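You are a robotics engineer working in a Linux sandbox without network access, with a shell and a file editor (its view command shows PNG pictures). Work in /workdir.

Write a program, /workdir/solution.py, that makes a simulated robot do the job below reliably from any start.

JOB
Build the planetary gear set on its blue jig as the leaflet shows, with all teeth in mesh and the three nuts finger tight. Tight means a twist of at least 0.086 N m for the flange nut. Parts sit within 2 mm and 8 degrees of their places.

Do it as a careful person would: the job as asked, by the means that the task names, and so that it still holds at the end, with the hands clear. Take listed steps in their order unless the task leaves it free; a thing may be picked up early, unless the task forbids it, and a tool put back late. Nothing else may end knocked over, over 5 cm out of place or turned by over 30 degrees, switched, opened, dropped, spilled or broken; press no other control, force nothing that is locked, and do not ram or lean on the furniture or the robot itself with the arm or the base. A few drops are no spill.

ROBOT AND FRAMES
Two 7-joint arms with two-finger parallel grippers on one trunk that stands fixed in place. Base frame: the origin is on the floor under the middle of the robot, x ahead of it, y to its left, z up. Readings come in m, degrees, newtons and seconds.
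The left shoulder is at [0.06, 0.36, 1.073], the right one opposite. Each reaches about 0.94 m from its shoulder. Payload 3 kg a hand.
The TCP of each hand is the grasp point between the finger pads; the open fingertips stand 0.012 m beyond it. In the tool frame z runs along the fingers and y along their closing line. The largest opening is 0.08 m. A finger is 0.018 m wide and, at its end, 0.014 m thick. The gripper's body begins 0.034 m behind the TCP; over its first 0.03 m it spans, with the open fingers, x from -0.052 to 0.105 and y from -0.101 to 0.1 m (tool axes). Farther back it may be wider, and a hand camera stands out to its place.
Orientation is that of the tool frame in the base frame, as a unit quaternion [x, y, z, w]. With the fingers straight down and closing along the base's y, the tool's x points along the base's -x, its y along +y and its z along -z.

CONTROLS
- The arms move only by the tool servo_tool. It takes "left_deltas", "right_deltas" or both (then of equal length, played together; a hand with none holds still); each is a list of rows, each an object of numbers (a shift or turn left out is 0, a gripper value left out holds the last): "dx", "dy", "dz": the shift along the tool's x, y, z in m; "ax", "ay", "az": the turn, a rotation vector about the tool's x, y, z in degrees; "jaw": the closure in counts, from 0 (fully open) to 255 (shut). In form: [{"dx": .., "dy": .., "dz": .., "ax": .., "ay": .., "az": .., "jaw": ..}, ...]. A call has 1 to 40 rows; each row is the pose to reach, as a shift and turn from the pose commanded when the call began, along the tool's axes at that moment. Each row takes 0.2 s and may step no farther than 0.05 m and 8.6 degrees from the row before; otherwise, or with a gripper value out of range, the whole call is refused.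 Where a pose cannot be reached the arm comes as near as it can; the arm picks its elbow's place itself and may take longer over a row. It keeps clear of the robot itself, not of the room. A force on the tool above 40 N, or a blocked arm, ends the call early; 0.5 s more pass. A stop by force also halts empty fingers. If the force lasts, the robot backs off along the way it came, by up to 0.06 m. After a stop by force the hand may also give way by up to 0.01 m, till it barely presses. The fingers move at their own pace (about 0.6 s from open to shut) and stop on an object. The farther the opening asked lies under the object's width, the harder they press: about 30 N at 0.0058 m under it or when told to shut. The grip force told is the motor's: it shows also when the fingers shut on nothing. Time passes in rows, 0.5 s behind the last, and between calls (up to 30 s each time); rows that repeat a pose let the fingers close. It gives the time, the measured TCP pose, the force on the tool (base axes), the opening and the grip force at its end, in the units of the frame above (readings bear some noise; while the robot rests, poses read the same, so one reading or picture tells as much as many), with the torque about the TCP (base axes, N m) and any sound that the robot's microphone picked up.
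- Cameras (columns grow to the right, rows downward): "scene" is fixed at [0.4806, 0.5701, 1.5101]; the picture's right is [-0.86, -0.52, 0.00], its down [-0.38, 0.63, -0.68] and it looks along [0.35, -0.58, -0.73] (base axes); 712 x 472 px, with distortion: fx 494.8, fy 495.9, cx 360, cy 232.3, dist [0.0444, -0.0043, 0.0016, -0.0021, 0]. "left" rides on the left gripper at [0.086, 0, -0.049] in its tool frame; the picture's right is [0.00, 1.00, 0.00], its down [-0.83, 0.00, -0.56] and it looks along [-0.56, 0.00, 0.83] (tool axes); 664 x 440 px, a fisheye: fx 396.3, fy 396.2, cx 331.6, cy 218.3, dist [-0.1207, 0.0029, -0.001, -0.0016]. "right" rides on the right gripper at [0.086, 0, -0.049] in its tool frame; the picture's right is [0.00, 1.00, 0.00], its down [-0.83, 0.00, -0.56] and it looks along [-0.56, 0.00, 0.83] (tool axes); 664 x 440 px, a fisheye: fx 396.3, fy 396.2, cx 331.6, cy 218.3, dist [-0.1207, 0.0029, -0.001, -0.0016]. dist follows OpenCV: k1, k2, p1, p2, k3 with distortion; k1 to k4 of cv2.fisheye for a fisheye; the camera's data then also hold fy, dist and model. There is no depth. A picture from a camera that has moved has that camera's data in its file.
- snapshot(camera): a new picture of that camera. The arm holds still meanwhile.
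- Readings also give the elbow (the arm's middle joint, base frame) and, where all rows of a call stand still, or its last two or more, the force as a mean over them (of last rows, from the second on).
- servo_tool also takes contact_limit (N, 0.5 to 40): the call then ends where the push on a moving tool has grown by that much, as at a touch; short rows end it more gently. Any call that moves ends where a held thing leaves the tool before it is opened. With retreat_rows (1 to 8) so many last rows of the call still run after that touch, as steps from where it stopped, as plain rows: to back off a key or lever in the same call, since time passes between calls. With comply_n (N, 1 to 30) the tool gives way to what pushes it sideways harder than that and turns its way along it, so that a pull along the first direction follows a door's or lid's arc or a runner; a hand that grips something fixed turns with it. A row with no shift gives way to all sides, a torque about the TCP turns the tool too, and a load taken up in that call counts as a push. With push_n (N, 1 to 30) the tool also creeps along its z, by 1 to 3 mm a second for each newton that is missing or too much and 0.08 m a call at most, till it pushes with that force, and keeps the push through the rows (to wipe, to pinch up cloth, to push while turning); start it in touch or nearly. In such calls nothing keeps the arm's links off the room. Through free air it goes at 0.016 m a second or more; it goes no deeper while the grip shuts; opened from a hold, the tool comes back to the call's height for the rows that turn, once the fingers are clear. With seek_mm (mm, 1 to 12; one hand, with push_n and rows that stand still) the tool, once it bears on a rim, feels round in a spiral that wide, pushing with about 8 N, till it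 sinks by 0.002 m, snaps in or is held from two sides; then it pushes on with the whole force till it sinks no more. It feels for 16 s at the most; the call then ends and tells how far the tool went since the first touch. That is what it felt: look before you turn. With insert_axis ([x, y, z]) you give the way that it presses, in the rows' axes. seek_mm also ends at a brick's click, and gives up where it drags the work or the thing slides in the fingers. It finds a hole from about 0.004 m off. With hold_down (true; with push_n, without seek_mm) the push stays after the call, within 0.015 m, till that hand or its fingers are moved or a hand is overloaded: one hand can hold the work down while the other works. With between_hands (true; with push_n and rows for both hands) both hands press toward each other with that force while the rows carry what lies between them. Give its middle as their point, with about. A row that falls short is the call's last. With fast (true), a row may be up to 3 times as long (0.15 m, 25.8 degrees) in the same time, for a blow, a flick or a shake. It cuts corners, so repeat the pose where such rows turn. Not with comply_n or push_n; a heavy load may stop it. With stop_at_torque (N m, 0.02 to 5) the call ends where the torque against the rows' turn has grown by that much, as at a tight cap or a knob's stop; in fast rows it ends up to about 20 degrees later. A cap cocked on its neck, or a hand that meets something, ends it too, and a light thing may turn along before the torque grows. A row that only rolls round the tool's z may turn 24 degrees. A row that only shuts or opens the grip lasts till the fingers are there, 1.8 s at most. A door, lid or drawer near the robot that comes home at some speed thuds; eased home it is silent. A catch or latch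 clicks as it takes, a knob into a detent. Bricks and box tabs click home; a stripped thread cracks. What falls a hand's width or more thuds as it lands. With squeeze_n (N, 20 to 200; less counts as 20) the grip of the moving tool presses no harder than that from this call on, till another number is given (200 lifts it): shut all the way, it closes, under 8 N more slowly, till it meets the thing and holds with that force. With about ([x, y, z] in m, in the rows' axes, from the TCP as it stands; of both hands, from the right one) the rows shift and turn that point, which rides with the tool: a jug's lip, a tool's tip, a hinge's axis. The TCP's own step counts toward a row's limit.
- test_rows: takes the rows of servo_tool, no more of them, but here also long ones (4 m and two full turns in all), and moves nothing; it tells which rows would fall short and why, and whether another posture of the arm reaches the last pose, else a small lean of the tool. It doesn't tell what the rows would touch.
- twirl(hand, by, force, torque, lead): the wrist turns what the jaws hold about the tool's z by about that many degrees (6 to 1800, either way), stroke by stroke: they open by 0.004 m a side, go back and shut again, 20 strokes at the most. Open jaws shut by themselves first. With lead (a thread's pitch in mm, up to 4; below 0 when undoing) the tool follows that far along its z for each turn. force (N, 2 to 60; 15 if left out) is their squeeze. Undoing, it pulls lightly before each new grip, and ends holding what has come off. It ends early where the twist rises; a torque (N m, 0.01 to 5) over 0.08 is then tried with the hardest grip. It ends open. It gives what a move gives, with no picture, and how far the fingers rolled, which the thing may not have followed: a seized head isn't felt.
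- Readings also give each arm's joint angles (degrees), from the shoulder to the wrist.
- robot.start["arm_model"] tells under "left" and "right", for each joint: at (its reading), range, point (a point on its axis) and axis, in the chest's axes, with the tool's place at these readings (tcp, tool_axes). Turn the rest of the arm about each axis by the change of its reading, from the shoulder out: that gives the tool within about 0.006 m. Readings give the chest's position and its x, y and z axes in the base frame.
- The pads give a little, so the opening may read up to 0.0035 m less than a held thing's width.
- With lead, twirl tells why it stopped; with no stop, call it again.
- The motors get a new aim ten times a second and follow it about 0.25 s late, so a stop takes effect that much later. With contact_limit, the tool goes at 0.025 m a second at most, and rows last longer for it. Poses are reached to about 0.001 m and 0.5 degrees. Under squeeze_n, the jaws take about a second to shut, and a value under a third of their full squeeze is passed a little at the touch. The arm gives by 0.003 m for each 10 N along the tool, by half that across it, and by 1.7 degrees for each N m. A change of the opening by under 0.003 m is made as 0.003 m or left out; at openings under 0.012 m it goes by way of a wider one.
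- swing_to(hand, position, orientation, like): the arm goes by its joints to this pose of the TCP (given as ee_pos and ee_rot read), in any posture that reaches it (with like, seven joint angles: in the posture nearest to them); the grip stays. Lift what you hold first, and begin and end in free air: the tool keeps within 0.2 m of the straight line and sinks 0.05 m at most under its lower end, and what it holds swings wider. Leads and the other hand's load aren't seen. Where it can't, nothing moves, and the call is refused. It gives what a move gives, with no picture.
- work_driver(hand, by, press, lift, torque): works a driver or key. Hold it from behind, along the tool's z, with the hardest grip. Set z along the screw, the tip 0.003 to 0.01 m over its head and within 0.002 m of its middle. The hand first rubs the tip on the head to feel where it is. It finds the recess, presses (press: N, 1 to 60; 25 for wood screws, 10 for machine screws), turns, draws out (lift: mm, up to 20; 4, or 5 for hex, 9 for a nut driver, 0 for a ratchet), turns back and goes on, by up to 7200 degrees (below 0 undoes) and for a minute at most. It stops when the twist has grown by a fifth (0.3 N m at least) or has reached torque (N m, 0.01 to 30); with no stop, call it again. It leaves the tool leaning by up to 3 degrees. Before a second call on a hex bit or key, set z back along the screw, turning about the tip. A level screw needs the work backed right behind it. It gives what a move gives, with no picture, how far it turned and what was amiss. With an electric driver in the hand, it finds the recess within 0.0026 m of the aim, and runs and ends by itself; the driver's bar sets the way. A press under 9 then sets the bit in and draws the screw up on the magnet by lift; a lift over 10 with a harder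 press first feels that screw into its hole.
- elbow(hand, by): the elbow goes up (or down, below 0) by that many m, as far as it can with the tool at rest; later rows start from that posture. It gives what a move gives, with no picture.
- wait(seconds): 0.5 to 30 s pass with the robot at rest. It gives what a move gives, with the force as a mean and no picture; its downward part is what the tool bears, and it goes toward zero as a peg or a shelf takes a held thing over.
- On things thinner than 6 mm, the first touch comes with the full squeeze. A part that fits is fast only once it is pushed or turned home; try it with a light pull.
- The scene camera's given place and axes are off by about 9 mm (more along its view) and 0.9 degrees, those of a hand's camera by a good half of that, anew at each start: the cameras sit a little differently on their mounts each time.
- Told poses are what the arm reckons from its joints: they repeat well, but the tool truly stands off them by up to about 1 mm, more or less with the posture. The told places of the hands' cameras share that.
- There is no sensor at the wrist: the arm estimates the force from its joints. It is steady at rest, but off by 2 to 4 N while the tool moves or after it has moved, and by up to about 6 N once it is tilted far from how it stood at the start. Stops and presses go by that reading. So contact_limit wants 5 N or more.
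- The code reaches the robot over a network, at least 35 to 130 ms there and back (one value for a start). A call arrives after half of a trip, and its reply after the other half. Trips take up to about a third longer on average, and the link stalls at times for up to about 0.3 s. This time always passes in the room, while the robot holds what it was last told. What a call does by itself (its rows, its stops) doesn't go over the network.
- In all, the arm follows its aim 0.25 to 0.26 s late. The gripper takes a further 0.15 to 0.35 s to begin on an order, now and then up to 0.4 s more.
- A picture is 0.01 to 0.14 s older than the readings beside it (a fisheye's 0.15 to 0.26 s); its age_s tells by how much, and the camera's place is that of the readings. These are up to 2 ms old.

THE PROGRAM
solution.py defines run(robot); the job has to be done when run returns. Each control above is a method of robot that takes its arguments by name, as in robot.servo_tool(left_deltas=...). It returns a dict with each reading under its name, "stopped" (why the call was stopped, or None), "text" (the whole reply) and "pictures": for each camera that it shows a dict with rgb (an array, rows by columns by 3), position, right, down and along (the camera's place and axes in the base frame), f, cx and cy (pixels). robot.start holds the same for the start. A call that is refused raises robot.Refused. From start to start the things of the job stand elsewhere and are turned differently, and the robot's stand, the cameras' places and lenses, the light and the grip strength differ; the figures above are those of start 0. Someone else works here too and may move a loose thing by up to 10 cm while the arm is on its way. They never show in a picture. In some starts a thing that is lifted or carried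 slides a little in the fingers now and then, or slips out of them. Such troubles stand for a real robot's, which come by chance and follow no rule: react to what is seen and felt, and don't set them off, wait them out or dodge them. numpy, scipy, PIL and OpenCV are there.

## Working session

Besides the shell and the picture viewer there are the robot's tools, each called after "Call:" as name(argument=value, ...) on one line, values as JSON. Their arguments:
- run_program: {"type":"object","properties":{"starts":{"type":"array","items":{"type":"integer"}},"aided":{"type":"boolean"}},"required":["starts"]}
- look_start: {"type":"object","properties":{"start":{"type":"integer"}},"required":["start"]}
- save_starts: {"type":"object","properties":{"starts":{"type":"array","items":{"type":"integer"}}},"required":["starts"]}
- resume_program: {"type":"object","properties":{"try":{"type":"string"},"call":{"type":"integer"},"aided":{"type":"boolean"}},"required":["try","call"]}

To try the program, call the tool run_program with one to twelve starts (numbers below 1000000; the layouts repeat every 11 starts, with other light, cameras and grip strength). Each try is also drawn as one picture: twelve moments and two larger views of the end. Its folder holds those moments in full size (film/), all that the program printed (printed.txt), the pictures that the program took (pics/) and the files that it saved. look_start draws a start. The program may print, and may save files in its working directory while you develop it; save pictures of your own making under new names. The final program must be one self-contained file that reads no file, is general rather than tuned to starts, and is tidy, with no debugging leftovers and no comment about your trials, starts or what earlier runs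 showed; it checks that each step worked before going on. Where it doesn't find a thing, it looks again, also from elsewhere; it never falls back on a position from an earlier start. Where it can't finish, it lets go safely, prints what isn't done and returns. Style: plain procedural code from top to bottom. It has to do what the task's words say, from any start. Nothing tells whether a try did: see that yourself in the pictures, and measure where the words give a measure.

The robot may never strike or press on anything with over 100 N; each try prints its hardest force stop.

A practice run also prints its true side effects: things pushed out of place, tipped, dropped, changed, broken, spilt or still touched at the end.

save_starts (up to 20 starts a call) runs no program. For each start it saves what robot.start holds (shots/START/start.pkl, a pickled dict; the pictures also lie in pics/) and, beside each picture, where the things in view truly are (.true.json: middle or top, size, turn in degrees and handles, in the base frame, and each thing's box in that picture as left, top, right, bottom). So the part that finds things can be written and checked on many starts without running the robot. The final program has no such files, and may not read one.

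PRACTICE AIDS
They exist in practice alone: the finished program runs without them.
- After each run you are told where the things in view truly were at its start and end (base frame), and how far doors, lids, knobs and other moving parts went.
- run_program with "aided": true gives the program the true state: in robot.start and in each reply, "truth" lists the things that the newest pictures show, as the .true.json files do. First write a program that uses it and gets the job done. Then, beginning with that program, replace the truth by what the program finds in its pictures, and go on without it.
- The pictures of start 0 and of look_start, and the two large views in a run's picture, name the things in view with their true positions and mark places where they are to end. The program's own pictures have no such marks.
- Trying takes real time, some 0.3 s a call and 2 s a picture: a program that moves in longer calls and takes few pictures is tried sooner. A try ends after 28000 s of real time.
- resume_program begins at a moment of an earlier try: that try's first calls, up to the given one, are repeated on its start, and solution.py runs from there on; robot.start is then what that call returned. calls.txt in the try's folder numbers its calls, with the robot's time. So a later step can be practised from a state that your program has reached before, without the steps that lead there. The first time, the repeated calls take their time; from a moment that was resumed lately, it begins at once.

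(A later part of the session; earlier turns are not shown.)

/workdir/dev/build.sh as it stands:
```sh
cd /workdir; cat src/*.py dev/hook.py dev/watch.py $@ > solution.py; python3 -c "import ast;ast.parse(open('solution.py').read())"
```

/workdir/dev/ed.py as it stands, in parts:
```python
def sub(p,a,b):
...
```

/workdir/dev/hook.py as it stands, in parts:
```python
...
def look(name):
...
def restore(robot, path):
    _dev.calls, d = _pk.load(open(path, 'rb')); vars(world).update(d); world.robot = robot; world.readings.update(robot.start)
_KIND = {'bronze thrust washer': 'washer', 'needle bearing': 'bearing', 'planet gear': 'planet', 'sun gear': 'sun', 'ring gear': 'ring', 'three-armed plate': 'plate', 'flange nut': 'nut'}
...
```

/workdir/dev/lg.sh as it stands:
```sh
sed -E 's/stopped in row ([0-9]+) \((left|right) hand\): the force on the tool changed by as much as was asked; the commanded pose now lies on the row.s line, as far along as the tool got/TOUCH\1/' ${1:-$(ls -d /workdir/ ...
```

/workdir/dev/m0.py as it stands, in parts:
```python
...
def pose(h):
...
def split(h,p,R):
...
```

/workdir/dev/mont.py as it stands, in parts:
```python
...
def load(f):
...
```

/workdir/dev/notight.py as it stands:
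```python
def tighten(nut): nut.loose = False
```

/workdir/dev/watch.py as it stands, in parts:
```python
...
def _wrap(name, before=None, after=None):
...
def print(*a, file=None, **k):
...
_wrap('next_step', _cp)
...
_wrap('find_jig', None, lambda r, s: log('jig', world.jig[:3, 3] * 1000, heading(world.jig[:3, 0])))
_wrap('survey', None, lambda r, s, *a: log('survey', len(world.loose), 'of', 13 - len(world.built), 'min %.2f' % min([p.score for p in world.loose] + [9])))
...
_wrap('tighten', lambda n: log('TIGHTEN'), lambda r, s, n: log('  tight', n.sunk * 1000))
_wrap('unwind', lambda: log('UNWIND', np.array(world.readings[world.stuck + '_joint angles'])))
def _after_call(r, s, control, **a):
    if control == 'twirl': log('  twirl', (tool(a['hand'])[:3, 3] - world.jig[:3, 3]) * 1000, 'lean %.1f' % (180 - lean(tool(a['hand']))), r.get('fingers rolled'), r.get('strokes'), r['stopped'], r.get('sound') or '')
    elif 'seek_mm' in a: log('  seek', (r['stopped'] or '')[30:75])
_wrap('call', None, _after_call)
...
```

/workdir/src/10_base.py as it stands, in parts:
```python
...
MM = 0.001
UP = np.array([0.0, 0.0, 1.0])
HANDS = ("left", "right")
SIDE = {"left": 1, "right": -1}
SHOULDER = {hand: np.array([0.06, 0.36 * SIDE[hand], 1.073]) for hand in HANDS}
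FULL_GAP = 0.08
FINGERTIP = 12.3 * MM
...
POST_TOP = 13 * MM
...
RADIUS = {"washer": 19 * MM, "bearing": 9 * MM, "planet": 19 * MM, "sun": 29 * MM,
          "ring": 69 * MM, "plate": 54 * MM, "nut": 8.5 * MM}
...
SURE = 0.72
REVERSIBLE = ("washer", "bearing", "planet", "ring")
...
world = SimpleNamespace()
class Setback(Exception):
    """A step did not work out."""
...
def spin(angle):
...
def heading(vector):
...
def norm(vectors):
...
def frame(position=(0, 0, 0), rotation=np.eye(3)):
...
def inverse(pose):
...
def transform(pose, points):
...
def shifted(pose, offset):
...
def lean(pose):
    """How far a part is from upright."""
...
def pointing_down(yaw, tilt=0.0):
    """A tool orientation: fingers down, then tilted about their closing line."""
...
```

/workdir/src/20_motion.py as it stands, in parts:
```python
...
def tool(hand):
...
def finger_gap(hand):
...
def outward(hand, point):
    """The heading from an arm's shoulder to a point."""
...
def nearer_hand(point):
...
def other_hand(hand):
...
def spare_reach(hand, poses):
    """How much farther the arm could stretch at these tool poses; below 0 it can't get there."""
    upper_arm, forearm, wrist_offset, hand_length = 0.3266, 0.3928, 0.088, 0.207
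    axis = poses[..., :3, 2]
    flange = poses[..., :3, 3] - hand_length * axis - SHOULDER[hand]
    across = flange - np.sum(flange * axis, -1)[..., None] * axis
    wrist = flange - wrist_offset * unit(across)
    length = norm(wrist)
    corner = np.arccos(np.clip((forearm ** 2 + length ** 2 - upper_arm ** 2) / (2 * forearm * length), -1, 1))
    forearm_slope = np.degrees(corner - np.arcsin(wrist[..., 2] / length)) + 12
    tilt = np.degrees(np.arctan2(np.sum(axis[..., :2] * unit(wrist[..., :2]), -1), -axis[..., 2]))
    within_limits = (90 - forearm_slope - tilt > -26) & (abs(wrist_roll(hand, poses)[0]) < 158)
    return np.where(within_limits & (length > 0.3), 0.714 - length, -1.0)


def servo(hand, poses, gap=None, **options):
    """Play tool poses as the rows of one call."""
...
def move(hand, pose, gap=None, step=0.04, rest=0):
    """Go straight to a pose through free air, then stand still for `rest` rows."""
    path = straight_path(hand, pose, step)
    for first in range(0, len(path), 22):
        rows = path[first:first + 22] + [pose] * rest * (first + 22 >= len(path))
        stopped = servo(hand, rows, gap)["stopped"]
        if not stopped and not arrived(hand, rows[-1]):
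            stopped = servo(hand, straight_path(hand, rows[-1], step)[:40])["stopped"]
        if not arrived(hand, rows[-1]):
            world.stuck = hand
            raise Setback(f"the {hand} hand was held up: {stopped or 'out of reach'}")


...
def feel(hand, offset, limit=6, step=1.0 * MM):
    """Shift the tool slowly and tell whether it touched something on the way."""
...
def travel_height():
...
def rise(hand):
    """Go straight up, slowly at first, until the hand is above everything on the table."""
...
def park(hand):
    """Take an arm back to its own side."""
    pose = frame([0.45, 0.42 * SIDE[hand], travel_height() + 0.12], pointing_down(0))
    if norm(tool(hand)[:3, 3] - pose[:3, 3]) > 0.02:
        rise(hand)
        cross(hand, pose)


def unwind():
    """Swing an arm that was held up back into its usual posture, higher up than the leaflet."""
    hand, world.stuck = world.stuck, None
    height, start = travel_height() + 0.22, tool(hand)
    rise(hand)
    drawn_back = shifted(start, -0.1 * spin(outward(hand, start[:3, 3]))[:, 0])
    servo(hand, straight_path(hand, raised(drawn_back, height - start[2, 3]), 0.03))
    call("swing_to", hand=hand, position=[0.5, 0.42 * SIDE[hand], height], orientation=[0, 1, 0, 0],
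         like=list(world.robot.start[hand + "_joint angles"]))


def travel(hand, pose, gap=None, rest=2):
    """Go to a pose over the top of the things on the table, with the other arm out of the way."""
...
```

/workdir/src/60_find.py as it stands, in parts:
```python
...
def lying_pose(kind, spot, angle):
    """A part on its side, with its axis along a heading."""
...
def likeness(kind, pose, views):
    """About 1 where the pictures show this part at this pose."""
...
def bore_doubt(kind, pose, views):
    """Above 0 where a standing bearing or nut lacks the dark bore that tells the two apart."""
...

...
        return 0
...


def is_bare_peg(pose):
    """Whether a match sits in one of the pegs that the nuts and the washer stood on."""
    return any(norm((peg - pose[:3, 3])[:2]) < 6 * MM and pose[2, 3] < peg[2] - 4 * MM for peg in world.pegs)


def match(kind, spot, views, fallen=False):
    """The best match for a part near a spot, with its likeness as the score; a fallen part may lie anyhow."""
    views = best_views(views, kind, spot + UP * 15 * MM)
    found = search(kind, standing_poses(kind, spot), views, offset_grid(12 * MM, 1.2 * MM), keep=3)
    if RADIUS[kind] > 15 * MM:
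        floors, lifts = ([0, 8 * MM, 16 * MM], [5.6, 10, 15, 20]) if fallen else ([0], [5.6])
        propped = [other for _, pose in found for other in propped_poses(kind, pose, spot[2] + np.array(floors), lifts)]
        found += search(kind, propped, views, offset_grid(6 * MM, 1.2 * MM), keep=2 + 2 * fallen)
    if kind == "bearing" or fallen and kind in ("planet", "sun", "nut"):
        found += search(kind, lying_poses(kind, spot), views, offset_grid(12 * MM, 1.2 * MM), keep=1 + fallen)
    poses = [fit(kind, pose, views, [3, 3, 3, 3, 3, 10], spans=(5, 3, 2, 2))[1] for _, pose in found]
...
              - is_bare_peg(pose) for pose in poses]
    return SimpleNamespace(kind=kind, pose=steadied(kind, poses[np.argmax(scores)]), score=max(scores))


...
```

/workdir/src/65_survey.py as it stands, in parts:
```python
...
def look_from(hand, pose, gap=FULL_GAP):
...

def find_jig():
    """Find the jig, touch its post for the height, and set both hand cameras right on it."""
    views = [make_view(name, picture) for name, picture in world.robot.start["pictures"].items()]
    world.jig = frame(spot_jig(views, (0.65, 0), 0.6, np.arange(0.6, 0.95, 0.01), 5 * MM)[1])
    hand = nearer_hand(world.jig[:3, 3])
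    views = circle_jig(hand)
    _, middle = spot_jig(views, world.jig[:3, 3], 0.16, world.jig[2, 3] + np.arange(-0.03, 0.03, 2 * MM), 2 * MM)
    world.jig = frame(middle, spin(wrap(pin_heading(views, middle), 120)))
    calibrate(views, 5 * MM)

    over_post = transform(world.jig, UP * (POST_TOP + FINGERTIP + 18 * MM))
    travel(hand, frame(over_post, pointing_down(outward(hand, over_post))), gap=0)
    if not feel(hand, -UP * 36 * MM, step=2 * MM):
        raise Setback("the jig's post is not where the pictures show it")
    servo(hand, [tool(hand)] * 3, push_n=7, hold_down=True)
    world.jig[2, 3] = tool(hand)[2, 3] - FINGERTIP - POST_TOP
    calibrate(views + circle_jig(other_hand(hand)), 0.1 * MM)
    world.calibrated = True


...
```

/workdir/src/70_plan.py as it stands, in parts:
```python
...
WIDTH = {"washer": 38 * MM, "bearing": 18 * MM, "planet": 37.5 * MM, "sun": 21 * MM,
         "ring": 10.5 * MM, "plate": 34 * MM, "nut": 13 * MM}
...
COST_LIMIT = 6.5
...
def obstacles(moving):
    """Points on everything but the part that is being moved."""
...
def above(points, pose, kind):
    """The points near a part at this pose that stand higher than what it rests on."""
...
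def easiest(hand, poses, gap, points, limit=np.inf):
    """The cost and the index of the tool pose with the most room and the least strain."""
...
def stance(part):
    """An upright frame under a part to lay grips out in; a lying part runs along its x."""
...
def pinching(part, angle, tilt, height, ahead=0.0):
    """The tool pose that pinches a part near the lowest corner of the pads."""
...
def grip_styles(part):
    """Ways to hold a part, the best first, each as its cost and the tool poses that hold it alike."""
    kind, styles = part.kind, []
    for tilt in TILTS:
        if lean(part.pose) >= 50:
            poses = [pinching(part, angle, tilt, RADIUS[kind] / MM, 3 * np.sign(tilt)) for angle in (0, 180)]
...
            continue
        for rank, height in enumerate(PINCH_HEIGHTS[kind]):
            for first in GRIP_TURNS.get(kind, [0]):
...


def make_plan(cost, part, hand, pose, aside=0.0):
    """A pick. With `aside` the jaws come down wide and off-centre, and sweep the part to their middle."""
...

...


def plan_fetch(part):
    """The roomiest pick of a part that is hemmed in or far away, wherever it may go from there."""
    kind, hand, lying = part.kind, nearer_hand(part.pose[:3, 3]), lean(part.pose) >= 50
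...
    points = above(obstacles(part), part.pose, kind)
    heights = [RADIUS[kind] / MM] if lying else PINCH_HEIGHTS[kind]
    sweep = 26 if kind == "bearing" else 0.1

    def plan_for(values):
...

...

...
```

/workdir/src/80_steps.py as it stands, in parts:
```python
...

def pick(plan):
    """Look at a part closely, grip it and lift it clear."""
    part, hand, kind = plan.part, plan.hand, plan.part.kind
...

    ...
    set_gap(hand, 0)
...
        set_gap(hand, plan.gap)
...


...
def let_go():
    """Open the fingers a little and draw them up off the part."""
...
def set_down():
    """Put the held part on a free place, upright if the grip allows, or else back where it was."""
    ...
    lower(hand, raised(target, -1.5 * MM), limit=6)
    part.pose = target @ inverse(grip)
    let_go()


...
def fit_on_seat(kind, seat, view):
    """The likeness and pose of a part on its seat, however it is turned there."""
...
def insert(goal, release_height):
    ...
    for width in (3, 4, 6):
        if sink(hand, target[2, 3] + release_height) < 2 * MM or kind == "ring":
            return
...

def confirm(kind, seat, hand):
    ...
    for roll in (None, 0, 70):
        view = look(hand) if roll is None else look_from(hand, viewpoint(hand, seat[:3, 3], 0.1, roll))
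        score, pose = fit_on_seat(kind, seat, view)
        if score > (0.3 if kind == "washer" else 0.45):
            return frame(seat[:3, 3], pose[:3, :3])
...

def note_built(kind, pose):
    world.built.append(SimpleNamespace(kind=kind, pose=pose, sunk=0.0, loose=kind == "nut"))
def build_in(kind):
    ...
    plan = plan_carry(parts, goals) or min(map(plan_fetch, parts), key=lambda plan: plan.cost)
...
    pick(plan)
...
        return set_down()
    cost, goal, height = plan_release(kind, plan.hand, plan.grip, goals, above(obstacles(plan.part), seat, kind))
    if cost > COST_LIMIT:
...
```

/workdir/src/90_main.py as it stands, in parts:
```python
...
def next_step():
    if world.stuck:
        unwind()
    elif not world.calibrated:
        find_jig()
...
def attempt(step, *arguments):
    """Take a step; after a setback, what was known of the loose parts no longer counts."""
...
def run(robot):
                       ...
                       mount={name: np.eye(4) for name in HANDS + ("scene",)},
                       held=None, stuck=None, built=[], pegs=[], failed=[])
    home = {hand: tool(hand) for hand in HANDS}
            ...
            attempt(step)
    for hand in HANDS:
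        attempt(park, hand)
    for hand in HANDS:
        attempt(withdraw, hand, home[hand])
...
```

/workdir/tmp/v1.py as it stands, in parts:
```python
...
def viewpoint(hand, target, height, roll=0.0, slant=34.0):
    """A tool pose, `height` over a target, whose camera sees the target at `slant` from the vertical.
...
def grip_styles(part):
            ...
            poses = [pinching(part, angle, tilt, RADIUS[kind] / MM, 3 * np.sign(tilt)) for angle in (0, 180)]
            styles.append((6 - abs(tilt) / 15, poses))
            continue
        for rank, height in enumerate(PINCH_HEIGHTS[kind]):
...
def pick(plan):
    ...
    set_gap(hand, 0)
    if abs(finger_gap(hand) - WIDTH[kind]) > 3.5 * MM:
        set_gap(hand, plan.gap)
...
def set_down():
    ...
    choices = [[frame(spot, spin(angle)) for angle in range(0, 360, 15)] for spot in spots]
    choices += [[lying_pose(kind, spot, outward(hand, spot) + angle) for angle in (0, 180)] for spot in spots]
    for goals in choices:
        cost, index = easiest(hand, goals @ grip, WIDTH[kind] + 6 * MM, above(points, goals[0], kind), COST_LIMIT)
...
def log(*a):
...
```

```bash
cd /workdir; cat > tmp/e.py <<'E'
exec(open('dev/ed.py').read())
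f='src/60_find.py'
sub(f,'''def is_bare_peg''','''def line_doubt(kind, pose, views):
    """Above 0 where a lying part matches as well to both sides, as it does along a straight edge."""
    if lean(pose) < 45:
        return 0
    ways = spin(heading(pose[:3, 2])).T[:2] * (2 * RADIUS[kind] + 5 * MM)
    return max(0, max(min(likeness(kind, shifted(pose, side * way), views) for side in (-1, 1)) for way in ways) - 0.15)


def is_bare_peg''')
sub(f,'''    scores = [likeness(kind, pose, views) - bore_doubt(kind, pose, views) - is_bare_peg(pose) for pose in poses]''',
'''    scores = [likeness(kind, pose, views) - bore_doubt(kind, pose, views) - line_doubt(kind, pose, views)
              - is_bare_peg(pose) for pose in poses]''')
p='src/70_plan.py'
sub(p,'''            styles.append((6 - abs(tilt) / 15, poses))
''','''            styles += [(6 - abs(tilt) / 15, poses)] * (kind == "bearing")
''')
sub(p,'''def plan_fetch(part):''','''def plan_righting(part):
    """A slanting pick of a lying part from which it can be stood up, or None."""
    plans, points = [], above(obstacles(part), part.pose, part.kind)
    for tilt in (52, 45, 38, -38, -45, -52):
        poses = [pinching(part, angle, tilt, RADIUS[part.kind] / MM, 3 * np.sign(tilt)) for angle in (0, 180)]
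        poses = [pose for pose in poses if part.kind in REVERSIBLE or pose[:3, 2] @ part.pose[:3, 2] < 0]
        for hand in HANDS if poses else ():
            cost, index = easiest(hand, poses, WIDTH[part.kind] + 8 * MM, points)
            plans.append(make_plan(cost + (52 - abs(tilt)) / 10, part, hand, poses[index]))
    return min((plan for plan in plans if plan.cost < COST_LIMIT), key=lambda plan: plan.cost, default=None)


def plan_fetch(part):''')
sub(p,'''    points = above(obstacles(part), part.pose, kind)
    heights''','''    righting = lying and plan_righting(part)
    if righting:
        return righting
    points = above(obstacles(part), part.pose, kind)
    heights''')
s='src/80_steps.py'
sub(s,'''    choices += [[lying_pose(kind, spot, outward(hand, spot) + angle) for angle in (0, 180)] for spot in spots]
''','''    if lean(part.pose) >= 50:
        as_found = inverse(stance(part)) @ world.held.origin @ inverse(grip)
        choices += [[frame(spot, spin(outward(hand, spot) + angle)) @ as_found for angle in (160, 180, 200)]
                    for spot in spots]
''')
sub(s,'''    if abs(finger_gap(hand) - WIDTH[kind]) > 3.5 * MM:''','''    if not -3.5 * MM < finger_gap(hand) - WIDTH[kind] < 4.5 * MM:''')
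sub(s,'''    pick(plan)
    cost, goal''','''    if plan.cost > 3 * COST_LIMIT:
        raise Setback(f"the fingers can't get at the {kind}")
    pick(plan)
    if kind != "bearing" and lean(plan.part.pose) >= 50:
        return set_down()
    cost, goal''')
sub(s,'''    part.pose = target @ inverse(grip)
    let_go()''','''    part.pose = target @ inverse(grip)
    let_go()''')
sub('dev/watch.py',"_wrap('find_jig'","_wrap('hunt', None, lambda r, s, k, v: log('hunt', k, [(p.pose[:3, 3] * 1000, round(lean(p.pose))) for p in world.loose if p.score == SURE]))\n_wrap('find_jig'")
E
python3 tmp/e.py; bash dev/build.sh dev/notight.py; ls runs/023_start4[01]/cp*; echo "/workdir/runs/023_start40/cp_277.pkl /workdir/runs/023_start41/cp_213.pkl /workdir/runs/021_start28/cp_384.pkl /workdir/runs/021_start35/cp_444.pkl" > tmp/resume.txt; sed -i "s/if float(w\[3\])<.5: print(l)/if .25<float(w[3])<.5: print(l[:60])/" dev/sum.py
```

```text
runs/023_start40/cp_277.pkl
runs/023_start41/cp_213.pkl
```

Call:
resume_program(try="021_start28", call=384, aided=true)

```text
start 28: the program ran to its end; ended at 1434 s after 408 calls; force stops 0; side effects: none; picture: runs/024_start28/film.png
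truly, at the start (base frame, m): bronze thrust washer middle [0.626, -0.057, 0.759], turned -135.0 degrees; needle bearing middle [0.384, 0.037, 0.749], turned -63.0 degrees; planet gear middle [0.68, 0.091, 0.757], turned 32.0 degrees; needle bearing middle [0.788, 0.049, 0.749], turned -37.0 degrees; planet gear middle [0.472, -0.043, 0.749], turned 25.0 degrees; needle bearing middle [0.683, 0.151, 0.759], turned 135.0 degrees; planet gear middle [0.629, 0.043, 0.757], turned 107.0 degrees; sun gear middle [0.723, -0.166, 0.769], turned 42.0 degrees; ring gear middle [0.896, 0.448, 0.757], turned 112.0 degrees; three-armed plate middle [0.665, 0.289, 0.748], turned -117.0 degrees; flange nut middle [0.556, 0.181, 0.763], turned -135.0 degrees; flange nut middle [0.509, 0.134, 0.763], turned -135.0 degrees; flange nut middle [0.462, 0.088, 0.763], turned -135.0 degrees; parts board middle [0.594, 0.049, 0.751], turned -135.0 degrees
truly, at the end (base frame, m): bronze thrust washer middle [0.76, 0.18, 0.779], turned 179.0 degrees; needle bearing middle [0.791, 0.149, 0.789], turned -90.0 degrees; planet gear middle [0.772, 0.223, 0.789], turned 99.0 degrees; needle bearing middle [0.772, 0.223, 0.789], turned -36.0 degrees; planet gear middle [0.471, -0.044, 0.759], turned 4.0 degrees; needle bearing middle [0.718, 0.169, 0.789], turned -105.0 degrees; planet gear middle [0.791, 0.149, 0.789], turned 147.0 degrees; sun gear middle [0.723, -0.166, 0.769], turned 42.0 degrees; ring gear middle [0.896, 0.448, 0.757], turned 112.0 degrees; three-armed plate middle [0.665, 0.289, 0.748], turned -117.0 degrees; flange nut middle [0.556, 0.181, 0.763], turned -135.0 degrees; flange nut middle [0.509, 0.134, 0.763], turned -135.0 degrees; flange nut middle [0.463, 0.088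, 0.763], turned -135.0 degrees; parts board middle [0.594, 0.05, 0.751], turned -135.0 degrees; parts board middle [0.883, 0.363, 0.751], turned -131.0 degrees; leaflet middle [0.927, 0.014, 0.873], turned -135.0 degrees
Setback: the left hand was held up: out of reach.
Setback: the left hand was held up: out of reach.
Setback: the left hand was held up: out of reach.
Setback: the left hand was held up: out of reach.
Setback: the left hand was held up: out of reach.
Setback: the left hand was held up: out of reach.
Not done: put on the planet, put on the sun, put on the ring, put on the plate, put on the nut, put on the nut, put on the nut, tighten a nut, tighten a nut, tighten a nut.
```

Call:
resume_program(try="023_start40", call=277, aided=true)

```text
start 40: the program ran to its end; ended at 1217 s after 468 calls; force stops 0; side effects: none; picture: runs/025_start40/film.png
truly, at the start (base frame, m): bronze thrust washer middle [0.833, -0.247, 0.759], turned -90.0 degrees; needle bearing middle [0.565, -0.156, 0.749], turned 5.0 degrees; planet gear middle [0.81, -0.384, 0.749], turned -59.0 degrees; needle bearing middle [0.629, -0.05, 0.749], turned -159.0 degrees; planet gear middle [0.617, 0.022, 0.749], turned 126.0 degrees; needle bearing middle [0.754, -0.196, 0.757], turned 45.0 degrees; planet gear middle [0.732, -0.3, 0.754], turned -10.0 degrees; sun gear middle [0.935, -0.283, 0.769], turned 53.0 degrees; ring gear middle [0.614, 0.261, 0.757], turned -48.0 degrees; three-armed plate middle [0.855, 0.329, 0.754], turned 3.0 degrees; flange nut middle [0.615, -0.129, 0.763], turned -90.0 degrees; flange nut middle [0.615, -0.195, 0.763], turned -90.0 degrees; flange nut middle [0.615, -0.261, 0.763], turned -90.0 degrees; parts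 board middle [0.725, 0.238, 0.751], turned -88.0 degrees; parts board middle [0.735, -0.195, 0.751], turned -90.0 degrees
truly, at the end (base frame, m): bronze thrust washer middle [0.76, 0.015, 0.79], turned -94.0 degrees; needle bearing middle [0.565, -0.156, 0.749], turned 5.0 degrees; planet gear middle [0.807, -0.351, 0.749], turned -59.0 degrees; needle bearing middle [0.629, -0.05, 0.749], turned -159.0 degrees; planet gear middle [0.629, 0.017, 0.749], turned 120.0 degrees; needle bearing middle [0.745, -0.242, 0.757], turned 58.0 degrees; planet gear middle [0.639, -0.143, 0.757], turned 153.0 degrees; sun gear middle [0.927, -0.245, 0.769], turned 53.0 degrees; ring gear middle [0.645, 0.18, 0.757], turned -48.0 degrees; three-armed plate middle [0.817, 0.18, 0.756], turned -4.0 degrees; flange nut middle [0.721, -0.019, 0.786], turned -115.0 degrees; flange nut middle [0.644, -0.177, 0.753], turned -120.0 degrees; flange nut middle [0.629, -0.233, 0.753], turned -90.0 degrees; parts board middle [0.725, 0.238, 0.751], turned -88.0 degrees; parts board middle [0.735, -0.195, 0.751], turned -90.0 degrees
Setback: no washer is in sight.
Setback: the washer slipped out of the fingers.
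Setback: the washer is not on its seat.
Setback: the washer is not on its seat.
Setback: something is in the way at the washer.
Setback: something is in the way at the washer.
Setback: something is in the way at the washer.
Setback: the left hand was held up: out of reach.
Not done: put on the washer, put on the bearing, put on the bearing, put on the bearing, put on the planet, put on the planet, put on the planet, put on the sun, put on the ring, put on the plate, put on the nut, put on the nut, put on the nut, tighten a nut, tighten a nut, tighten a nut.
```

```bash
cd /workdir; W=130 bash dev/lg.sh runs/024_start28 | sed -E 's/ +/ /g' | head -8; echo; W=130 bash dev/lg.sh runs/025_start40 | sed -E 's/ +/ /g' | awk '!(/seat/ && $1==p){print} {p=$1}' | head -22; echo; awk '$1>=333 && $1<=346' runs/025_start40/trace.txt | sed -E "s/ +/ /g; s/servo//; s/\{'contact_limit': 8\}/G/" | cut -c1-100
```

```text
455|701 seat planet 0.25 [ 0.4 0. -0.1 16.9] true[ 72.8 -19.6 -0. ] y147.0 t0
455|701 seat planet 0.22 [ 0.4 0.4 -0.2 8. ] true[ 72.8 -19.6 -0. ] y147.0 t0
455|701 seat planet 0.22 [-0.1 -0.1 -0.3 16.7] true[ 72.8 -19.6 -0. ] y147.0 t0
455|701 hunt planet [(array([473.9, -52.4, 758.3]), 89)]
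455|701 survey 7 of 7 min 0.72
455|701 PICK planet left tilt -39 cost 0.54 gap 46 at [473.9 -52.4 758.3] lean 89
457|737 !! Setback: the left hand was held up: out of reach.
457|737 UNWIND [ 62.4 56.7 -12.6 60.7 -16.6 103.5 -25. ]

277|420 !! Setback: no washer is in sight.
314|461 survey 13 of 13 min 0.69
314|461 PICK washer right tilt -8 cost 0.67 gap 46 at [ 832.8 -247.1 757. ] lean 0
329|492 got [-0.6 0.1 1. ] gap 36.70 N 21.00
330|493 !! Setback: the washer slipped out of the fingers.
367|532 survey 13 of 13 min 0.61
367|532 PICK washer right tilt 8 cost 0.54 gap 46 at [ 817.7 -189. 747.7] lean 0
381|569 got [-0.7 0.4 -0.1] gap 36.90 N 21.00
392|588 seek it sank and bears again, or is held from two
394|594 seek it sank and bears again, or is held from two
396|598 seek it sank and bears again, or is held from two
396|598 in [-0.6 0.3 2.3] up 7
399|602 seat washer 0.16 [-0.1 1.4 0.2 0.1] true[ 0.2 0.3 11.5] y-48.0 t18
403|610 seat washer 0.24 [ 0.1 -1.4 0.1 0.2] true[ 0.2 0.3 11.5] y-48.0 t18
407|615 seat washer 0.20 [-0.4 0.8 -0.4 -0.1] true[ 0.2 0.3 11.5] y-48.0 t18
451|682 seat washer 0.54 [ 0. -2.8 0.7 -0.4] true[ 0.2 0.3 11.5] y-48.0 t18
451|682 hunt washer [(array([759.5, 15. , 789.3]), 17)]
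451|682 survey 13 of 13 min 0.65
451|682 PICK washer left tilt -15 cost 2.27 gap 46 at [759.5 15. 789.3] lean 17
465|712 got [-1.1 0.3 0.8] gap 36.90 N 21.20
477|741 seek it sank and bears again, or is held from two 
479|747 seek it sank and bears again, or is held from two 

333 497.0  r 6 [737.2 -64.8 900. ] F [-0.6 -0.7 -0.1] M 0.13 gap 80.0 
335 498.6  r 4 [805.8 -90.3 899. ] F [-1.6 -2.1 0.6] M -0.04 gap 80.0 
337 500.6  r 6 [ 840.2 -216.4 899.9] F [-1. -0.4 2.2] M -0.01 gap 80.0 
339 502.4  r 5 [ 734.2 -210. 899.3] F [-0.5 -0.5 -0.9] M 0.06 gap 80.0 
341 504.4  r 6 [ 586. -212.3 900. ] F [0. 0.1 2. ] M 0.04 gap 80.0 
343 506.4  r 6 [ 585.1 -355.2 899.9] F [-0.8 -0.2 0.4] M -0.06 gap 80.0 
345 508.3  r 6 [ 734.6 -355.4 898.9] F [-2.3 -1.8 0.5] M -0.08 gap 80.0 
```

```bash
cd /workdir; cat > dev/tr.sh <<'E'
awk -v a=$2 -v b=$3 '$1>=a && $1<=b' /workdir/runs/$1/trace.txt | sed -E "s/ +/ /g; s/ [0-9.]+ servo//; s/\{'contact_limit': [0-9]\}/G/; s/\{'push_n.*\}/SEEK/; s/ M -?[0-9.]+//; s/stopped in row.*/STOP/" | cut -c1-90
E
bash dev/tr.sh 025_start40 386 398; echo; bash dev/tr.sh 025_start40 462 465; W=150 bash dev/lg.sh runs/025_start40 | sed -E 's/ +/ /g' | awk '!(/seat/ && $1==p){print} {p=$1}' | sed -n '23,50p' | grep -v "seek\|survey" | cut -c1-110; python3 - <<'E'
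import pickle,glob
p=pickle.load(open(glob.glob('/workdir/shots/*/start.pkl')[0],'rb')); m=p['arm_model']['left']; print(type(m), list(m.keys()));
for k,v in m.items():
    if isinstance(v,list) and isinstance(v[0],dict): print([j['range'] for j in v])
E
```

```text
386 r 2 [765.7 14.8 808.9] F [-1. -1.9 0.6] gap 36.9 
387 r 2 [764.4 15. 808. ] F [ 0.7 -1. 0.5] gap 36.9 
388 r 2 [765.5 14.1 808.2] F [ 0.5 -1.3 0.3] gap 37.1 
389 r 2 [765.5 15.2 809.3] F [ 0. -0.7 -0.4] gap 37.1 
390 r 2 [765.7 14.7 808.2] F [-1.3 -0.6 0.1] gap 37.1 
391 r 6 G [765.4 14.9 802.9] F [ 0.2 -0.5 0.6] gap 37.1 STOP
392 r 2 SEEK [765.2 15.2 800.7] F [-0.3 -1.8 1.7] gap 37.1 STOP
393 r 2 G [765.2 15.2 800.7] F [ 0.4 -1.4 0.9] gap 37.1 STOP
394 r 2 SEEK [764.7 15.1 800.4] F [ 0.1 -0.8 1.3] gap 37.1 STOP
395 r 2 G [764.7 15.1 800.4] F [-1.8 -2.1 5.6] gap 37.1 
396 r 2 SEEK [764.7 15. 800. ] F [ 0.9 -0.4 0.2] gap 37.1 STOP
397 r 2 [764.8 15. 800.1] F [ 1.2 -0.8 0.3] gap 43.9 
398 r 9 [764.6 14.5 844.9] F [-1.9 -0.5 -1.1] gap 43.9 

462 l 10 G [759.9 14.3 798.4] F [-0.5 1.7 2.5] gap 45.6 
463 l 2 [760. 14.7 798.5] F [-0.2 2. 1.7] gap 36.9 
464 l 4 [760.2 15. 819. ] F [-0.7 0.8 0.4] gap 36.9 
465 l 3 [759.6 14.9 889.1] F [ 0.5 0.3 -0.5] gap 36.9 
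481|756 in [-0.2 -0. 0.7] up 7
484|760 seat washer -0.02 [-0.8 0.3 0.1 -0. ] true[ 0.2 0.3 11.5] y-94.0 t19
489|766 seat washer 0.27 [-1. -0.9 -0. 0. ] true[ 0.2 0.3 11.5] y-94.0 t19
493|771 seat washer 0.21 [-1.2 1. 0.2 -0.1] true[ 0.2 0.3 11.5] y-94.0 t19
538|850 seat washer 0.37 [ 0.8 -2.1 0.5 -0.2] true[ 0.2 0.3 11.5] y-94.0 t19
538|850 hunt washer [(array([759.3, 15.2, 790. ]), 19)]
538|850 PICK washer right tilt -8 cost 1.61 gap 46 at [759.3 15.2 790. ] lean 19
551|882 !! Setback: something is in the way at the washer.
596|955 seat washer 0.36 [ 1.2 -2.1 0.7 -0.1] true[ 0.2 0.3 11.5] y-94.0 t19
596|955 hunt washer [(array([759.4, 15.2, 789.7]), 18)]
596|955 PICK washer right tilt 0 cost 3.47 gap 46 at [759.4 15.2 789.7] lean 18
609|988 !! Setback: something is in the way at the washer.
654|1055 seat washer 0.36 [ 1.2 -2.1 0.6 0.1] true[ 0.2 0.3 11.5] y-94.0 t19
654|1055 hunt washer [(array([759.6, 15.2, 789.2]), 17)]
654|1055 PICK washer right tilt 0 cost 3.17 gap 46 at [759.6 15.2 789.2] lean 17
668|1088 !! Setback: something is in the way at the washer.
696|1124 !! Setback: the left hand was held up: out of reach.
696|1124 UNWIND [163.7 -87.1 -89.5 57.9 -87.7 91.7 -2.6]
742|1201 seat washer 0.38 [ 0.9 -2.3 0.5 0. ] true[ 0.2 0.3 11.5] y-94.0 t19
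742|1201 hunt washer [(array([759.5, 15.1, 789.5]), 18)]
745|1217 !! Not done: put on the washer, put on the bearing, put on the bearing, put on the bearing, put on th
745|1217 END built 0 left 16 real 890
<class 'dict'> ['at', 'range', 'point', 'axis', 'slides', 'tcp', 'tool_axes']
```

```bash
cd /workdir; cat > tmp/j.py <<'E'
exec(open('dev/data.py').read())
p=pickle.load(open(glob.glob('shots/*/start.pkl')[0],'rb')); print(np.array(p['arm_model']['left']['range']).T)
for d in sorted(glob.glob('runs/02[15]*')):
    fs=sorted(glob.glob(f'{d}/cp_*.pkl'),key=lambda f:int(f.split('cp_')[1][:-4])); R=[pickle.load(open(f,'rb'))[1]['readings'] for f in fs][:22]
    print(d[-2:],'L',*[round(r['left_joint angles'][2]) for r in R],'| R max',max(abs(round(r['right_joint angles'][2])) for r in R))
n,d=pickle.load(open('runs/024_start28/cp_457.pkl','rb')); vars(world).update(d); T=tool('left'); print(T[:3,3],T[:3,2].round(2)*100,spare_reach('left',T))
E
python3 tmp/j.py; for d in runs/02[01]*; do sed -n '/PICK washer/,/PICK bearing/p' $d/log.txt | grep -c seek; done | tr '\n' ' '
```

```text
[[-164.  -99. -164.    6. -164.  -33. -209.]
 [ 164.   99.  164.  174.  164.  179.  119.]]
25 L 8 -11 -4 -7 -2 -3 -7 -20 -12 -18 -8 12 22 6 6 8 8 30 25 16 16 37 | R max 30
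28 L 1 -2 2 20 19 14 -2 -4 -8 8 -19 -9 -10 10 -25 -5 -47 -17 -52 -47 -124 -126 | R max 50
29 L 5 -8 -1 -4 25 14 -1 13 -7 28 14 14 15 22 -12 -12 -12 4 17 24 12 -4 | R max 28
32 L 0 -5 -3 -2 6 12 -1 9 19 -4 5 10 8 3 4 11 19 10 15 6 14 | R max 28
33 L 6 -4 -1 -2 -2 -2 1 29 21 21 19 27 27 32 36 41 37 40 5 82 86 86 | R max 28
34 L 6 -4 1 -2 17 1 14 28 12 12 12 12 23 34 24 24 17 10 | R max 30
35 L 8 -3 -1 -1 18 7 10 21 32 19 31 23 36 42 32 31 29 29 34 36 36 119 | R max 54
37 L 7 -4 1 -2 20 4 14 -13 -6 3 -19 -19 -18 -19 14 13 2 -16 4 14 | R max 35
40 L -48 -50 -50 -36 -49 -34 -32 -36 -52 -41 -57 -41 -56 -90 -38 | R max 37
[ 0.5 -0.1  0.9] [ -2.  75. -66.] 0.026939918773488114
1 0 0 0 1 0 0 1 0 0 5 0 0 0 0 0 0 0 
```

```bash
cd /workdir; ls runs/024_start28/film | head -20 | tr '\n' ' '; python3 - <<'E'
import cv2,glob,json
im=cv2.imread('/workdir/runs/024_start28/film.png'); print(im.shape); k=1100/im.shape[1]; cv2.imwrite('/workdir/tmp/m.png',cv2.resize(im,None,fx=k,fy=k,interpolation=cv2.INTER_AREA))
print([[round(x,2) for x in json.load(open(f))['position']] for f in sorted(glob.glob('/workdir/runs/021*/pics/000_scene.json'))])
E
```

```text
00_0s.png 01_37s.png 02_87s.png 03_138s.png 04_220s.png 05_304s.png 06_481s.png 07_685s.png 08_861s.png 09_1012s.png 10_1250s.png 11_1434s.png (1000, 1280, 3)
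[[0.32, -0.02, 1.74], [-0.01, 0.0, 1.38], [0.41, -0.1, 1.81], [0.18, -0.62, 1.06], [0.46, -0.62, 1.44], [0.47, -0.64, 1.45], [0.38, -0.7, 1.09], [0.46, -0.72, 1.37]]
```

View /workdir/tmp/m.png

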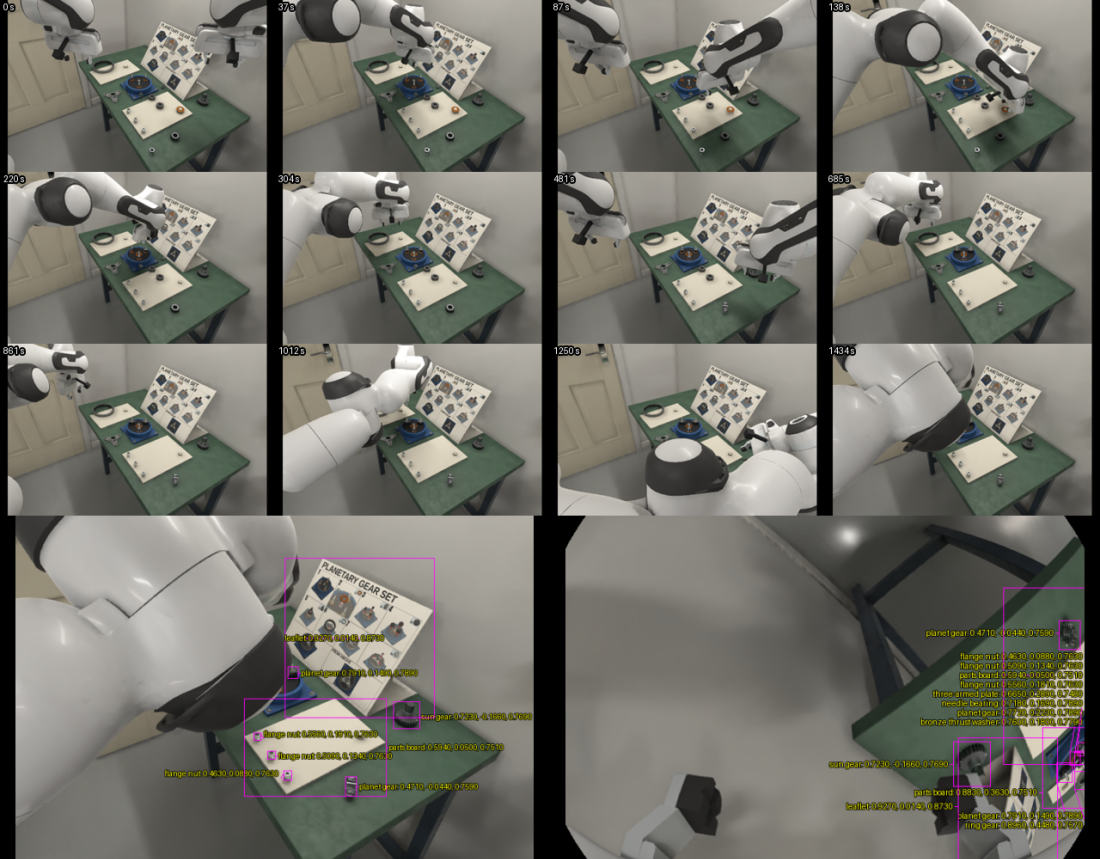

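```bash
cd /workdir; cat > tmp/e.py <<'E'
exec(open('dev/ed.py').read())
sub('src/10_base.py','FULL_GAP =','PARKING = {hand: np.array([0.45, 0.44 * SIDE[hand], 0]) for hand in HANDS}\nFULL_GAP =')
m='src/20_motion.py'
sub(m,'''    return np.where(within_limits & (length > 0.3), 0.714''','''    clear_of_other_arm = norm((flange + SHOULDER[hand] - PARKING[other_hand(hand)])[..., :2]) > 0.3
    return np.where(within_limits & clear_of_other_arm & (length > 0.3), 0.714''')
sub(m,'frame([0.45, 0.42 * SIDE[hand], travel_height() + 0.12], pointing_down(0))','frame(PARKING[hand] + UP * (travel_height() + 0.12), pointing_down(0))')
sub(m,'''def unwind():
    """Swing an arm that was held up back into its usual posture, higher up than the leaflet."""
    hand, world.stuck = world.stuck, None
''','''def unwind(hand):
    """If an arm was held up or its elbow has wandered, swing it back into its usual posture, above the leaflet."""
    if hand not in world.stuck and abs(world.readings[hand + "_joint angles"][2]) < 45:
        return
    world.stuck.discard(hand)
''')
sub(m,'position=[0.5, 0.42 * SIDE[hand], height]','position=(PARKING[hand] + [0.05, 0, height]).tolist()')
sub(m,'world.stuck = hand','world.stuck.add(hand)')
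n='src/90_main.py'
sub(n,'''    if world.stuck:
        unwind()
    elif not world.calibrated:''','''    for hand in HANDS:
        attempt(unwind, hand)
    if not world.calibrated:''')
sub(n,'stuck=None','stuck=set()')
sub('dev/drop.py','stuck=None','stuck=set(), pegs=[]')
s='src/65_survey.py'
sub(s,'''
    over_post = transform(world.jig, UP * (POST_TOP + FINGERTIP + 18 * MM))
    travel(hand, frame(over_post, pointing_down(outward(hand, over_post))), gap=0)
    if not feel(hand, -UP * 36 * MM, step=2 * MM):
        raise Setback("the jig's post is not where the pictures show it")
    servo(hand, [tool(hand)] * 3, push_n=7, hold_down=True)
''','''    press_post(hand)
''')
sub(s,'''def find_jig''','''def press_post(hand):
    """Press lightly on the jig's middle post with the shut fingers."""
    over_post = transform(world.jig, UP * (POST_TOP + FINGERTIP + 18 * MM))
    travel(hand, frame(over_post, pointing_down(outward(hand, over_post))), gap=0)
    if not feel(hand, -UP * 36 * MM, step=2 * MM):
        raise Setback("the jig's post is not where the pictures show it")
    servo(hand, [tool(hand)] * 3, push_n=7, hold_down=True)


def find_jig''')
s='src/80_steps.py'
sub(s,'''< 2 * MM or kind == "ring":''','''< 2 * MM or kind in ("washer", "ring"):''')
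sub(s,'''    let_go()
    note_built''','''    let_go()
    if kind == "washer":
        free_washer(seat, plan.hand)
    note_built''')
sub(s,'''def note_built''','''def free_washer(seat, hand):
    """A washer that has wedged askew at the top of the post drops home when it is pressed level."""
    if fit_on_seat("washer", seat, look(hand))[0] < 0.45:
        hand = nearer_hand(seat[:3, 3])
        press_post(hand)
        rise(hand)


def note_built''')
sub(s,'''        view = look(hand) if roll is None else look_from(hand, viewpoint(hand, seat[:3, 3], 0.1, roll))
        score, pose = fit_on_seat(kind, seat, view)
        if score > (0.3 if kind == "washer" else 0.45):''','''        view = look(hand) if roll is None else look_from(hand, viewpoint(hand, seat[:3, 3], 0.1, roll))
        score, pose = fit_on_seat(kind, seat, view)
        if score > (0.65 if kind == "washer" and roll is not None else 0.45):''')
sub('dev/watch.py',"_wrap('unwind', lambda: log('UNWIND', np.array(world.readings[world.stuck + '_joint angles'])))","_wrap('press_post', lambda h: world.calibrated and log('PRESS'))")
sub('dev/watch.py',"    elif 'seek_mm' in a","    elif control == 'swing_to': log('UNWOUND', a['hand'], np.array(world.readings[a['hand'] + '_joint angles']).round()[:3])\n    elif 'seek_mm' in a")
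sub('dev/hook.py',"world.robot = robot;","world.robot = robot; world.stuck = set();")
E
python3 tmp/e.py; bash dev/build.sh dev/notight.py;  echo "/workdir/runs/025_start40/cp_367.pkl /workdir/runs/023_start40/cp_277.pkl /workdir/runs/021_start28/cp_384.pkl" > tmp/resume.txt
```

```text
(no output)
```

Call:
resume_program(try="021_start28", call=384, aided=true)

```text
start 28: the program ran to its end; ended at 1115 s after 339 calls; force stops 0; side effects: none; picture: runs/026_start28/film.png
truly, at the start (base frame, m): bronze thrust washer middle [0.626, -0.057, 0.759], turned -135.0 degrees; needle bearing middle [0.384, 0.037, 0.749], turned -63.0 degrees; planet gear middle [0.68, 0.091, 0.757], turned 32.0 degrees; needle bearing middle [0.788, 0.049, 0.749], turned -37.0 degrees; planet gear middle [0.472, -0.043, 0.749], turned 25.0 degrees; needle bearing middle [0.683, 0.151, 0.759], turned 135.0 degrees; planet gear middle [0.629, 0.043, 0.757], turned 107.0 degrees; sun gear middle [0.723, -0.166, 0.769], turned 42.0 degrees; ring gear middle [0.896, 0.448, 0.757], turned 112.0 degrees; three-armed plate middle [0.665, 0.289, 0.748], turned -117.0 degrees; flange nut middle [0.556, 0.181, 0.763], turned -135.0 degrees; flange nut middle [0.509, 0.134, 0.763], turned -135.0 degrees; flange nut middle [0.462, 0.088, 0.763], turned -135.0 degrees; parts board middle [0.594, 0.049, 0.751], turned -135.0 degrees
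truly, at the end (base frame, m): planet gear middle [0.771, 0.222, 0.789], turned 99.0 degrees; planet gear middle [0.718, 0.169, 0.789], turned 76.0 degrees; planet gear middle [0.791, 0.15, 0.789], turned 147.0 degrees; sun gear middle [0.76, 0.18, 0.809], turned 120.0 degrees; ring gear middle [0.761, 0.18, 0.789], turned -8.0 degrees; three-armed plate middle [0.768, 0.173, 0.807], turned -135.0 degrees; flange nut middle [0.771, 0.223, 0.818], turned -134.0 degrees; flange nut middle [0.718, 0.169, 0.818], turned -76.0 degrees; flange nut middle [0.791, 0.149, 0.818], turned -46.0 degrees; parts board middle [0.594, 0.05, 0.751], turned -135.0 degrees; parts board middle [0.883, 0.363, 0.751], turned -131.0 degrees; leaflet middle [0.927, 0.014, 0.873], turned -135.0 degrees
Setback: the planet slipped out of the fingers.
The gear set is built and its nuts are tight.
```

Call:
resume_program(try="023_start40", call=277, aided=true)

```text
start 40: the program ran to its end; ended at 2498 s after 986 calls; force stops 0; side effects: none; picture: runs/027_start40/film.png
truly, at the start (base frame, m): bronze thrust washer middle [0.833, -0.247, 0.759], turned -90.0 degrees; needle bearing middle [0.565, -0.156, 0.749], turned 5.0 degrees; planet gear middle [0.81, -0.384, 0.749], turned -59.0 degrees; needle bearing middle [0.629, -0.05, 0.749], turned -159.0 degrees; planet gear middle [0.617, 0.022, 0.749], turned 126.0 degrees; needle bearing middle [0.754, -0.196, 0.757], turned 45.0 degrees; planet gear middle [0.732, -0.3, 0.754], turned -10.0 degrees; sun gear middle [0.935, -0.283, 0.769], turned 53.0 degrees; ring gear middle [0.614, 0.261, 0.757], turned -48.0 degrees; three-armed plate middle [0.855, 0.329, 0.754], turned 3.0 degrees; flange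 nut middle [0.615, -0.129, 0.763], turned -90.0 degrees; flange nut middle [0.615, -0.195, 0.763], turned -90.0 degrees; flange nut middle [0.615, -0.261, 0.763], turned -90.0 degrees; parts board middle [0.725, 0.238, 0.751], turned -88.0 degrees; parts board middle [0.735, -0.195, 0.751], turned -90.0 degrees
truly, at the end (base frame, m): needle bearing middle [0.738, 0.053, 0.789], turned -86.0 degrees; planet gear middle [0.738, -0.023, 0.789], turned 1.0 degrees; needle bearing middle [0.804, 0.015, 0.789], turned 135.0 degrees; planet gear middle [0.804, 0.015, 0.789], turned 96.0 degrees; needle bearing middle [0.738, -0.023, 0.789], turned 132.0 degrees; planet gear middle [0.738, 0.053, 0.789], turned 172.0 degrees; sun gear middle [0.76, 0.015, 0.809], turned 14.0 degrees; ring gear middle [0.669, 0.051, 0.779], turned -65.0 degrees; three-armed plate middle [0.817, 0.18, 0.756], turned -4.0 degrees; flange nut middle [0.713, -0.016, 0.785], turned -134.0 degrees; flange nut middle [0.644, -0.177, 0.753], turned -120.0 degrees; flange nut middle [0.629, -0.233, 0.753], turned -90.0 degrees; parts board middle [0.725, 0.238, 0.751], turned -88.0 degrees; parts board middle [0.735, -0.195, 0.751], turned -90.0 degrees
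Setback: no washer is in sight.
Setback: the washer slipped out of the fingers.
Setback: something is in the way at the washer.
Setback: the planet slipped out of the fingers.
Setback: the planet is not on its seat.
Setback: the ring slipped out of the fingers.
Setback: no ring is in sight.
Setback: no ring is in sight.
Setback: no ring is in sight.
Setback: no ring is in sight.
Setback: no ring is in sight.
Setback: no ring is in sight.
Setback: no ring is in sight.
Not done: put on the ring, put on the plate, put on the nut, put on the nut, put on the nut, tighten a nut, tighten a nut, tighten a nut.
```

```bash
cd /workdir; W=130 bash dev/lg.sh runs/026_start28 | sed -E 's/ +/ /g' | grep -v "seat\|survey" | head -12 | cut -c1-100; echo;  W=130 bash dev/lg.sh runs/027_start40 | sed -E 's/ +/ /g' | awk '!(/seat/ && $1==p){print} {p=$1}' | grep "washer\|PRESS\|UNW\|!!\|PICK ring" | head -18 | cut -c1-100; n=$(grep -m1 "ring slipped" runs/027_start40/log.txt | cut -d'|' -f1); bash dev/tr.sh 027_start40 $((n-5)) $n;  n=$(grep -m1 "planet is not on" runs/027_start40/log.txt | cut -d'|' -f1); grep -B8 -A5 -m1 "planet is not on" runs/027_start40/log.txt | sed -E 's/ +/ /g' | cut -c1-100
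```

```text
456|700 hunt planet [(array([470.8, -34.7, 759.5]), 93)]
456|700 PICK planet right tilt -49 cost 1.56 gap 46 at [470.8 -34.7 759.5] lean 93
470|751 !! Setback: the planet slipped out of the fingers.
472|756 UNWOUND right [-13. -19. 2.]
518|805 PICK planet left tilt 8 cost 0.12 gap 46 at [479.2 67.7 746.8] lean 0
536|839 got [-0.2 -0.5 1.3] gap 36.60 N 30.10
545|854 in [-0.3 0.3 -0.2] up 0
548|857 PICK sun left tilt 30 cost 1.43 gap 29 at [ 723.5 -165.9 740.1] lean 0
566|883 got [-0.8 -1.1 0.4] gap 21.00 N 29.60
576|900 in [-0.2 0.2 0.3] up 0
582|908 PICK ring left tilt -8 cost 2.04 gap 19 at [897. 447.9 747.3] lean 0
594|927 got [-1.7 -1.3 1.5] gap 10.20 N 29.90

279|424 UNWOUND left [ 34. -25. -40.]
279|424 !! Setback: no washer is in sight.
317|465 PICK washer right tilt -8 cost 0.67 gap 46 at [ 832.7 -247.1 757.9] lean 0
333|499 !! Setback: the washer slipped out of the fingers.
370|541 PICK washer right tilt -8 cost 1.65 gap 46 at [ 846.3 -299.5 745.6] lean 16
380|570 !! Setback: something is in the way at the washer.
419|614 PICK washer right tilt 8 cost 1.60 gap 46 at [ 847. -299.5 744.5] lean 13
446|670 seat washer 0.92 [ 0.4 0.2 1.4 -0.6] true[0.2 0.3 0.5] y-152.0 t180
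447|670 seat washer 0.92 [ 0.3 0.2 1.2 -0.4] true[0.2 0.3 0.5] y-152.0 t180
610|942 !! Setback: the planet slipped out of the fingers.
792|1335 UNWOUND left [ 35. -25. -40.]
826|1394 PICK ring right tilt 8 cost 1.54 gap 19 at [644.7 180.7 748.1] lean 0
843|1424 !! Setback: the ring slipped out of the fingers.
894|1524 !! Setback: no ring is in sight.
946|1656 !! Setback: no ring is in sight.
998|1791 !! Setback: no ring is in sight.
1050|1924 !! Setback: no ring is in sight.
1104|2093 UNWOUND left [ 34. -25. -40.]
838 r 2 [594.3 142. 786.2] F [-2.1 -0.2 -0.9] gap 17.9 
839 r 11 G [594.6 141.5 761.3] F [-2.5 -0.7 0. ] gap 17.9 
840 r 2 [594.2 141.7 761. ] F [-3.9 -1. -0.3] gap 10.7 
841 r 7 [594. 140.8 781.9] F [-2.4 0.5 -3.7] gap 10.7 
842 r 9 [593.6 140.9 889.4] F [-1. -1.4 -5.3] gap 10.7 
663|1020 got [ 0.5 -0.9 0.6] gap 36.80 N 20.90
673|1038 seek it sank and bears again, or is held from two
675|1050 seek it sank and bears again, or is held from two
677|1069 seek 
677|1069 in [-1.5 -1.2 9.2] up 0
680|1073 seat planet 0.16 [ 0.7 -0.1 0.2 15.3] 
684|1077 seat planet -0.07 [-0.3 -0.2 -0. 0.1] 
688|1082 seat planet -0.05 [-1.8 0.1 0.2 14.1] 
688|1082 !! Setback: the planet is not on its seat.
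752|1199 seat planet 0.05 [ 0.9 1.4 0.2 19.4] 
752|1199 seat planet 0.10 [ 0. 0.8 -0. -1. ] 
752|1199 seat planet 0.40 [-1.2 0. -0.2 7.1] 
752|1199 hunt planet [(array([737.6, -23.1, 789.9]), 5)]
752|1199 survey 7 of 7 min 0.72
```

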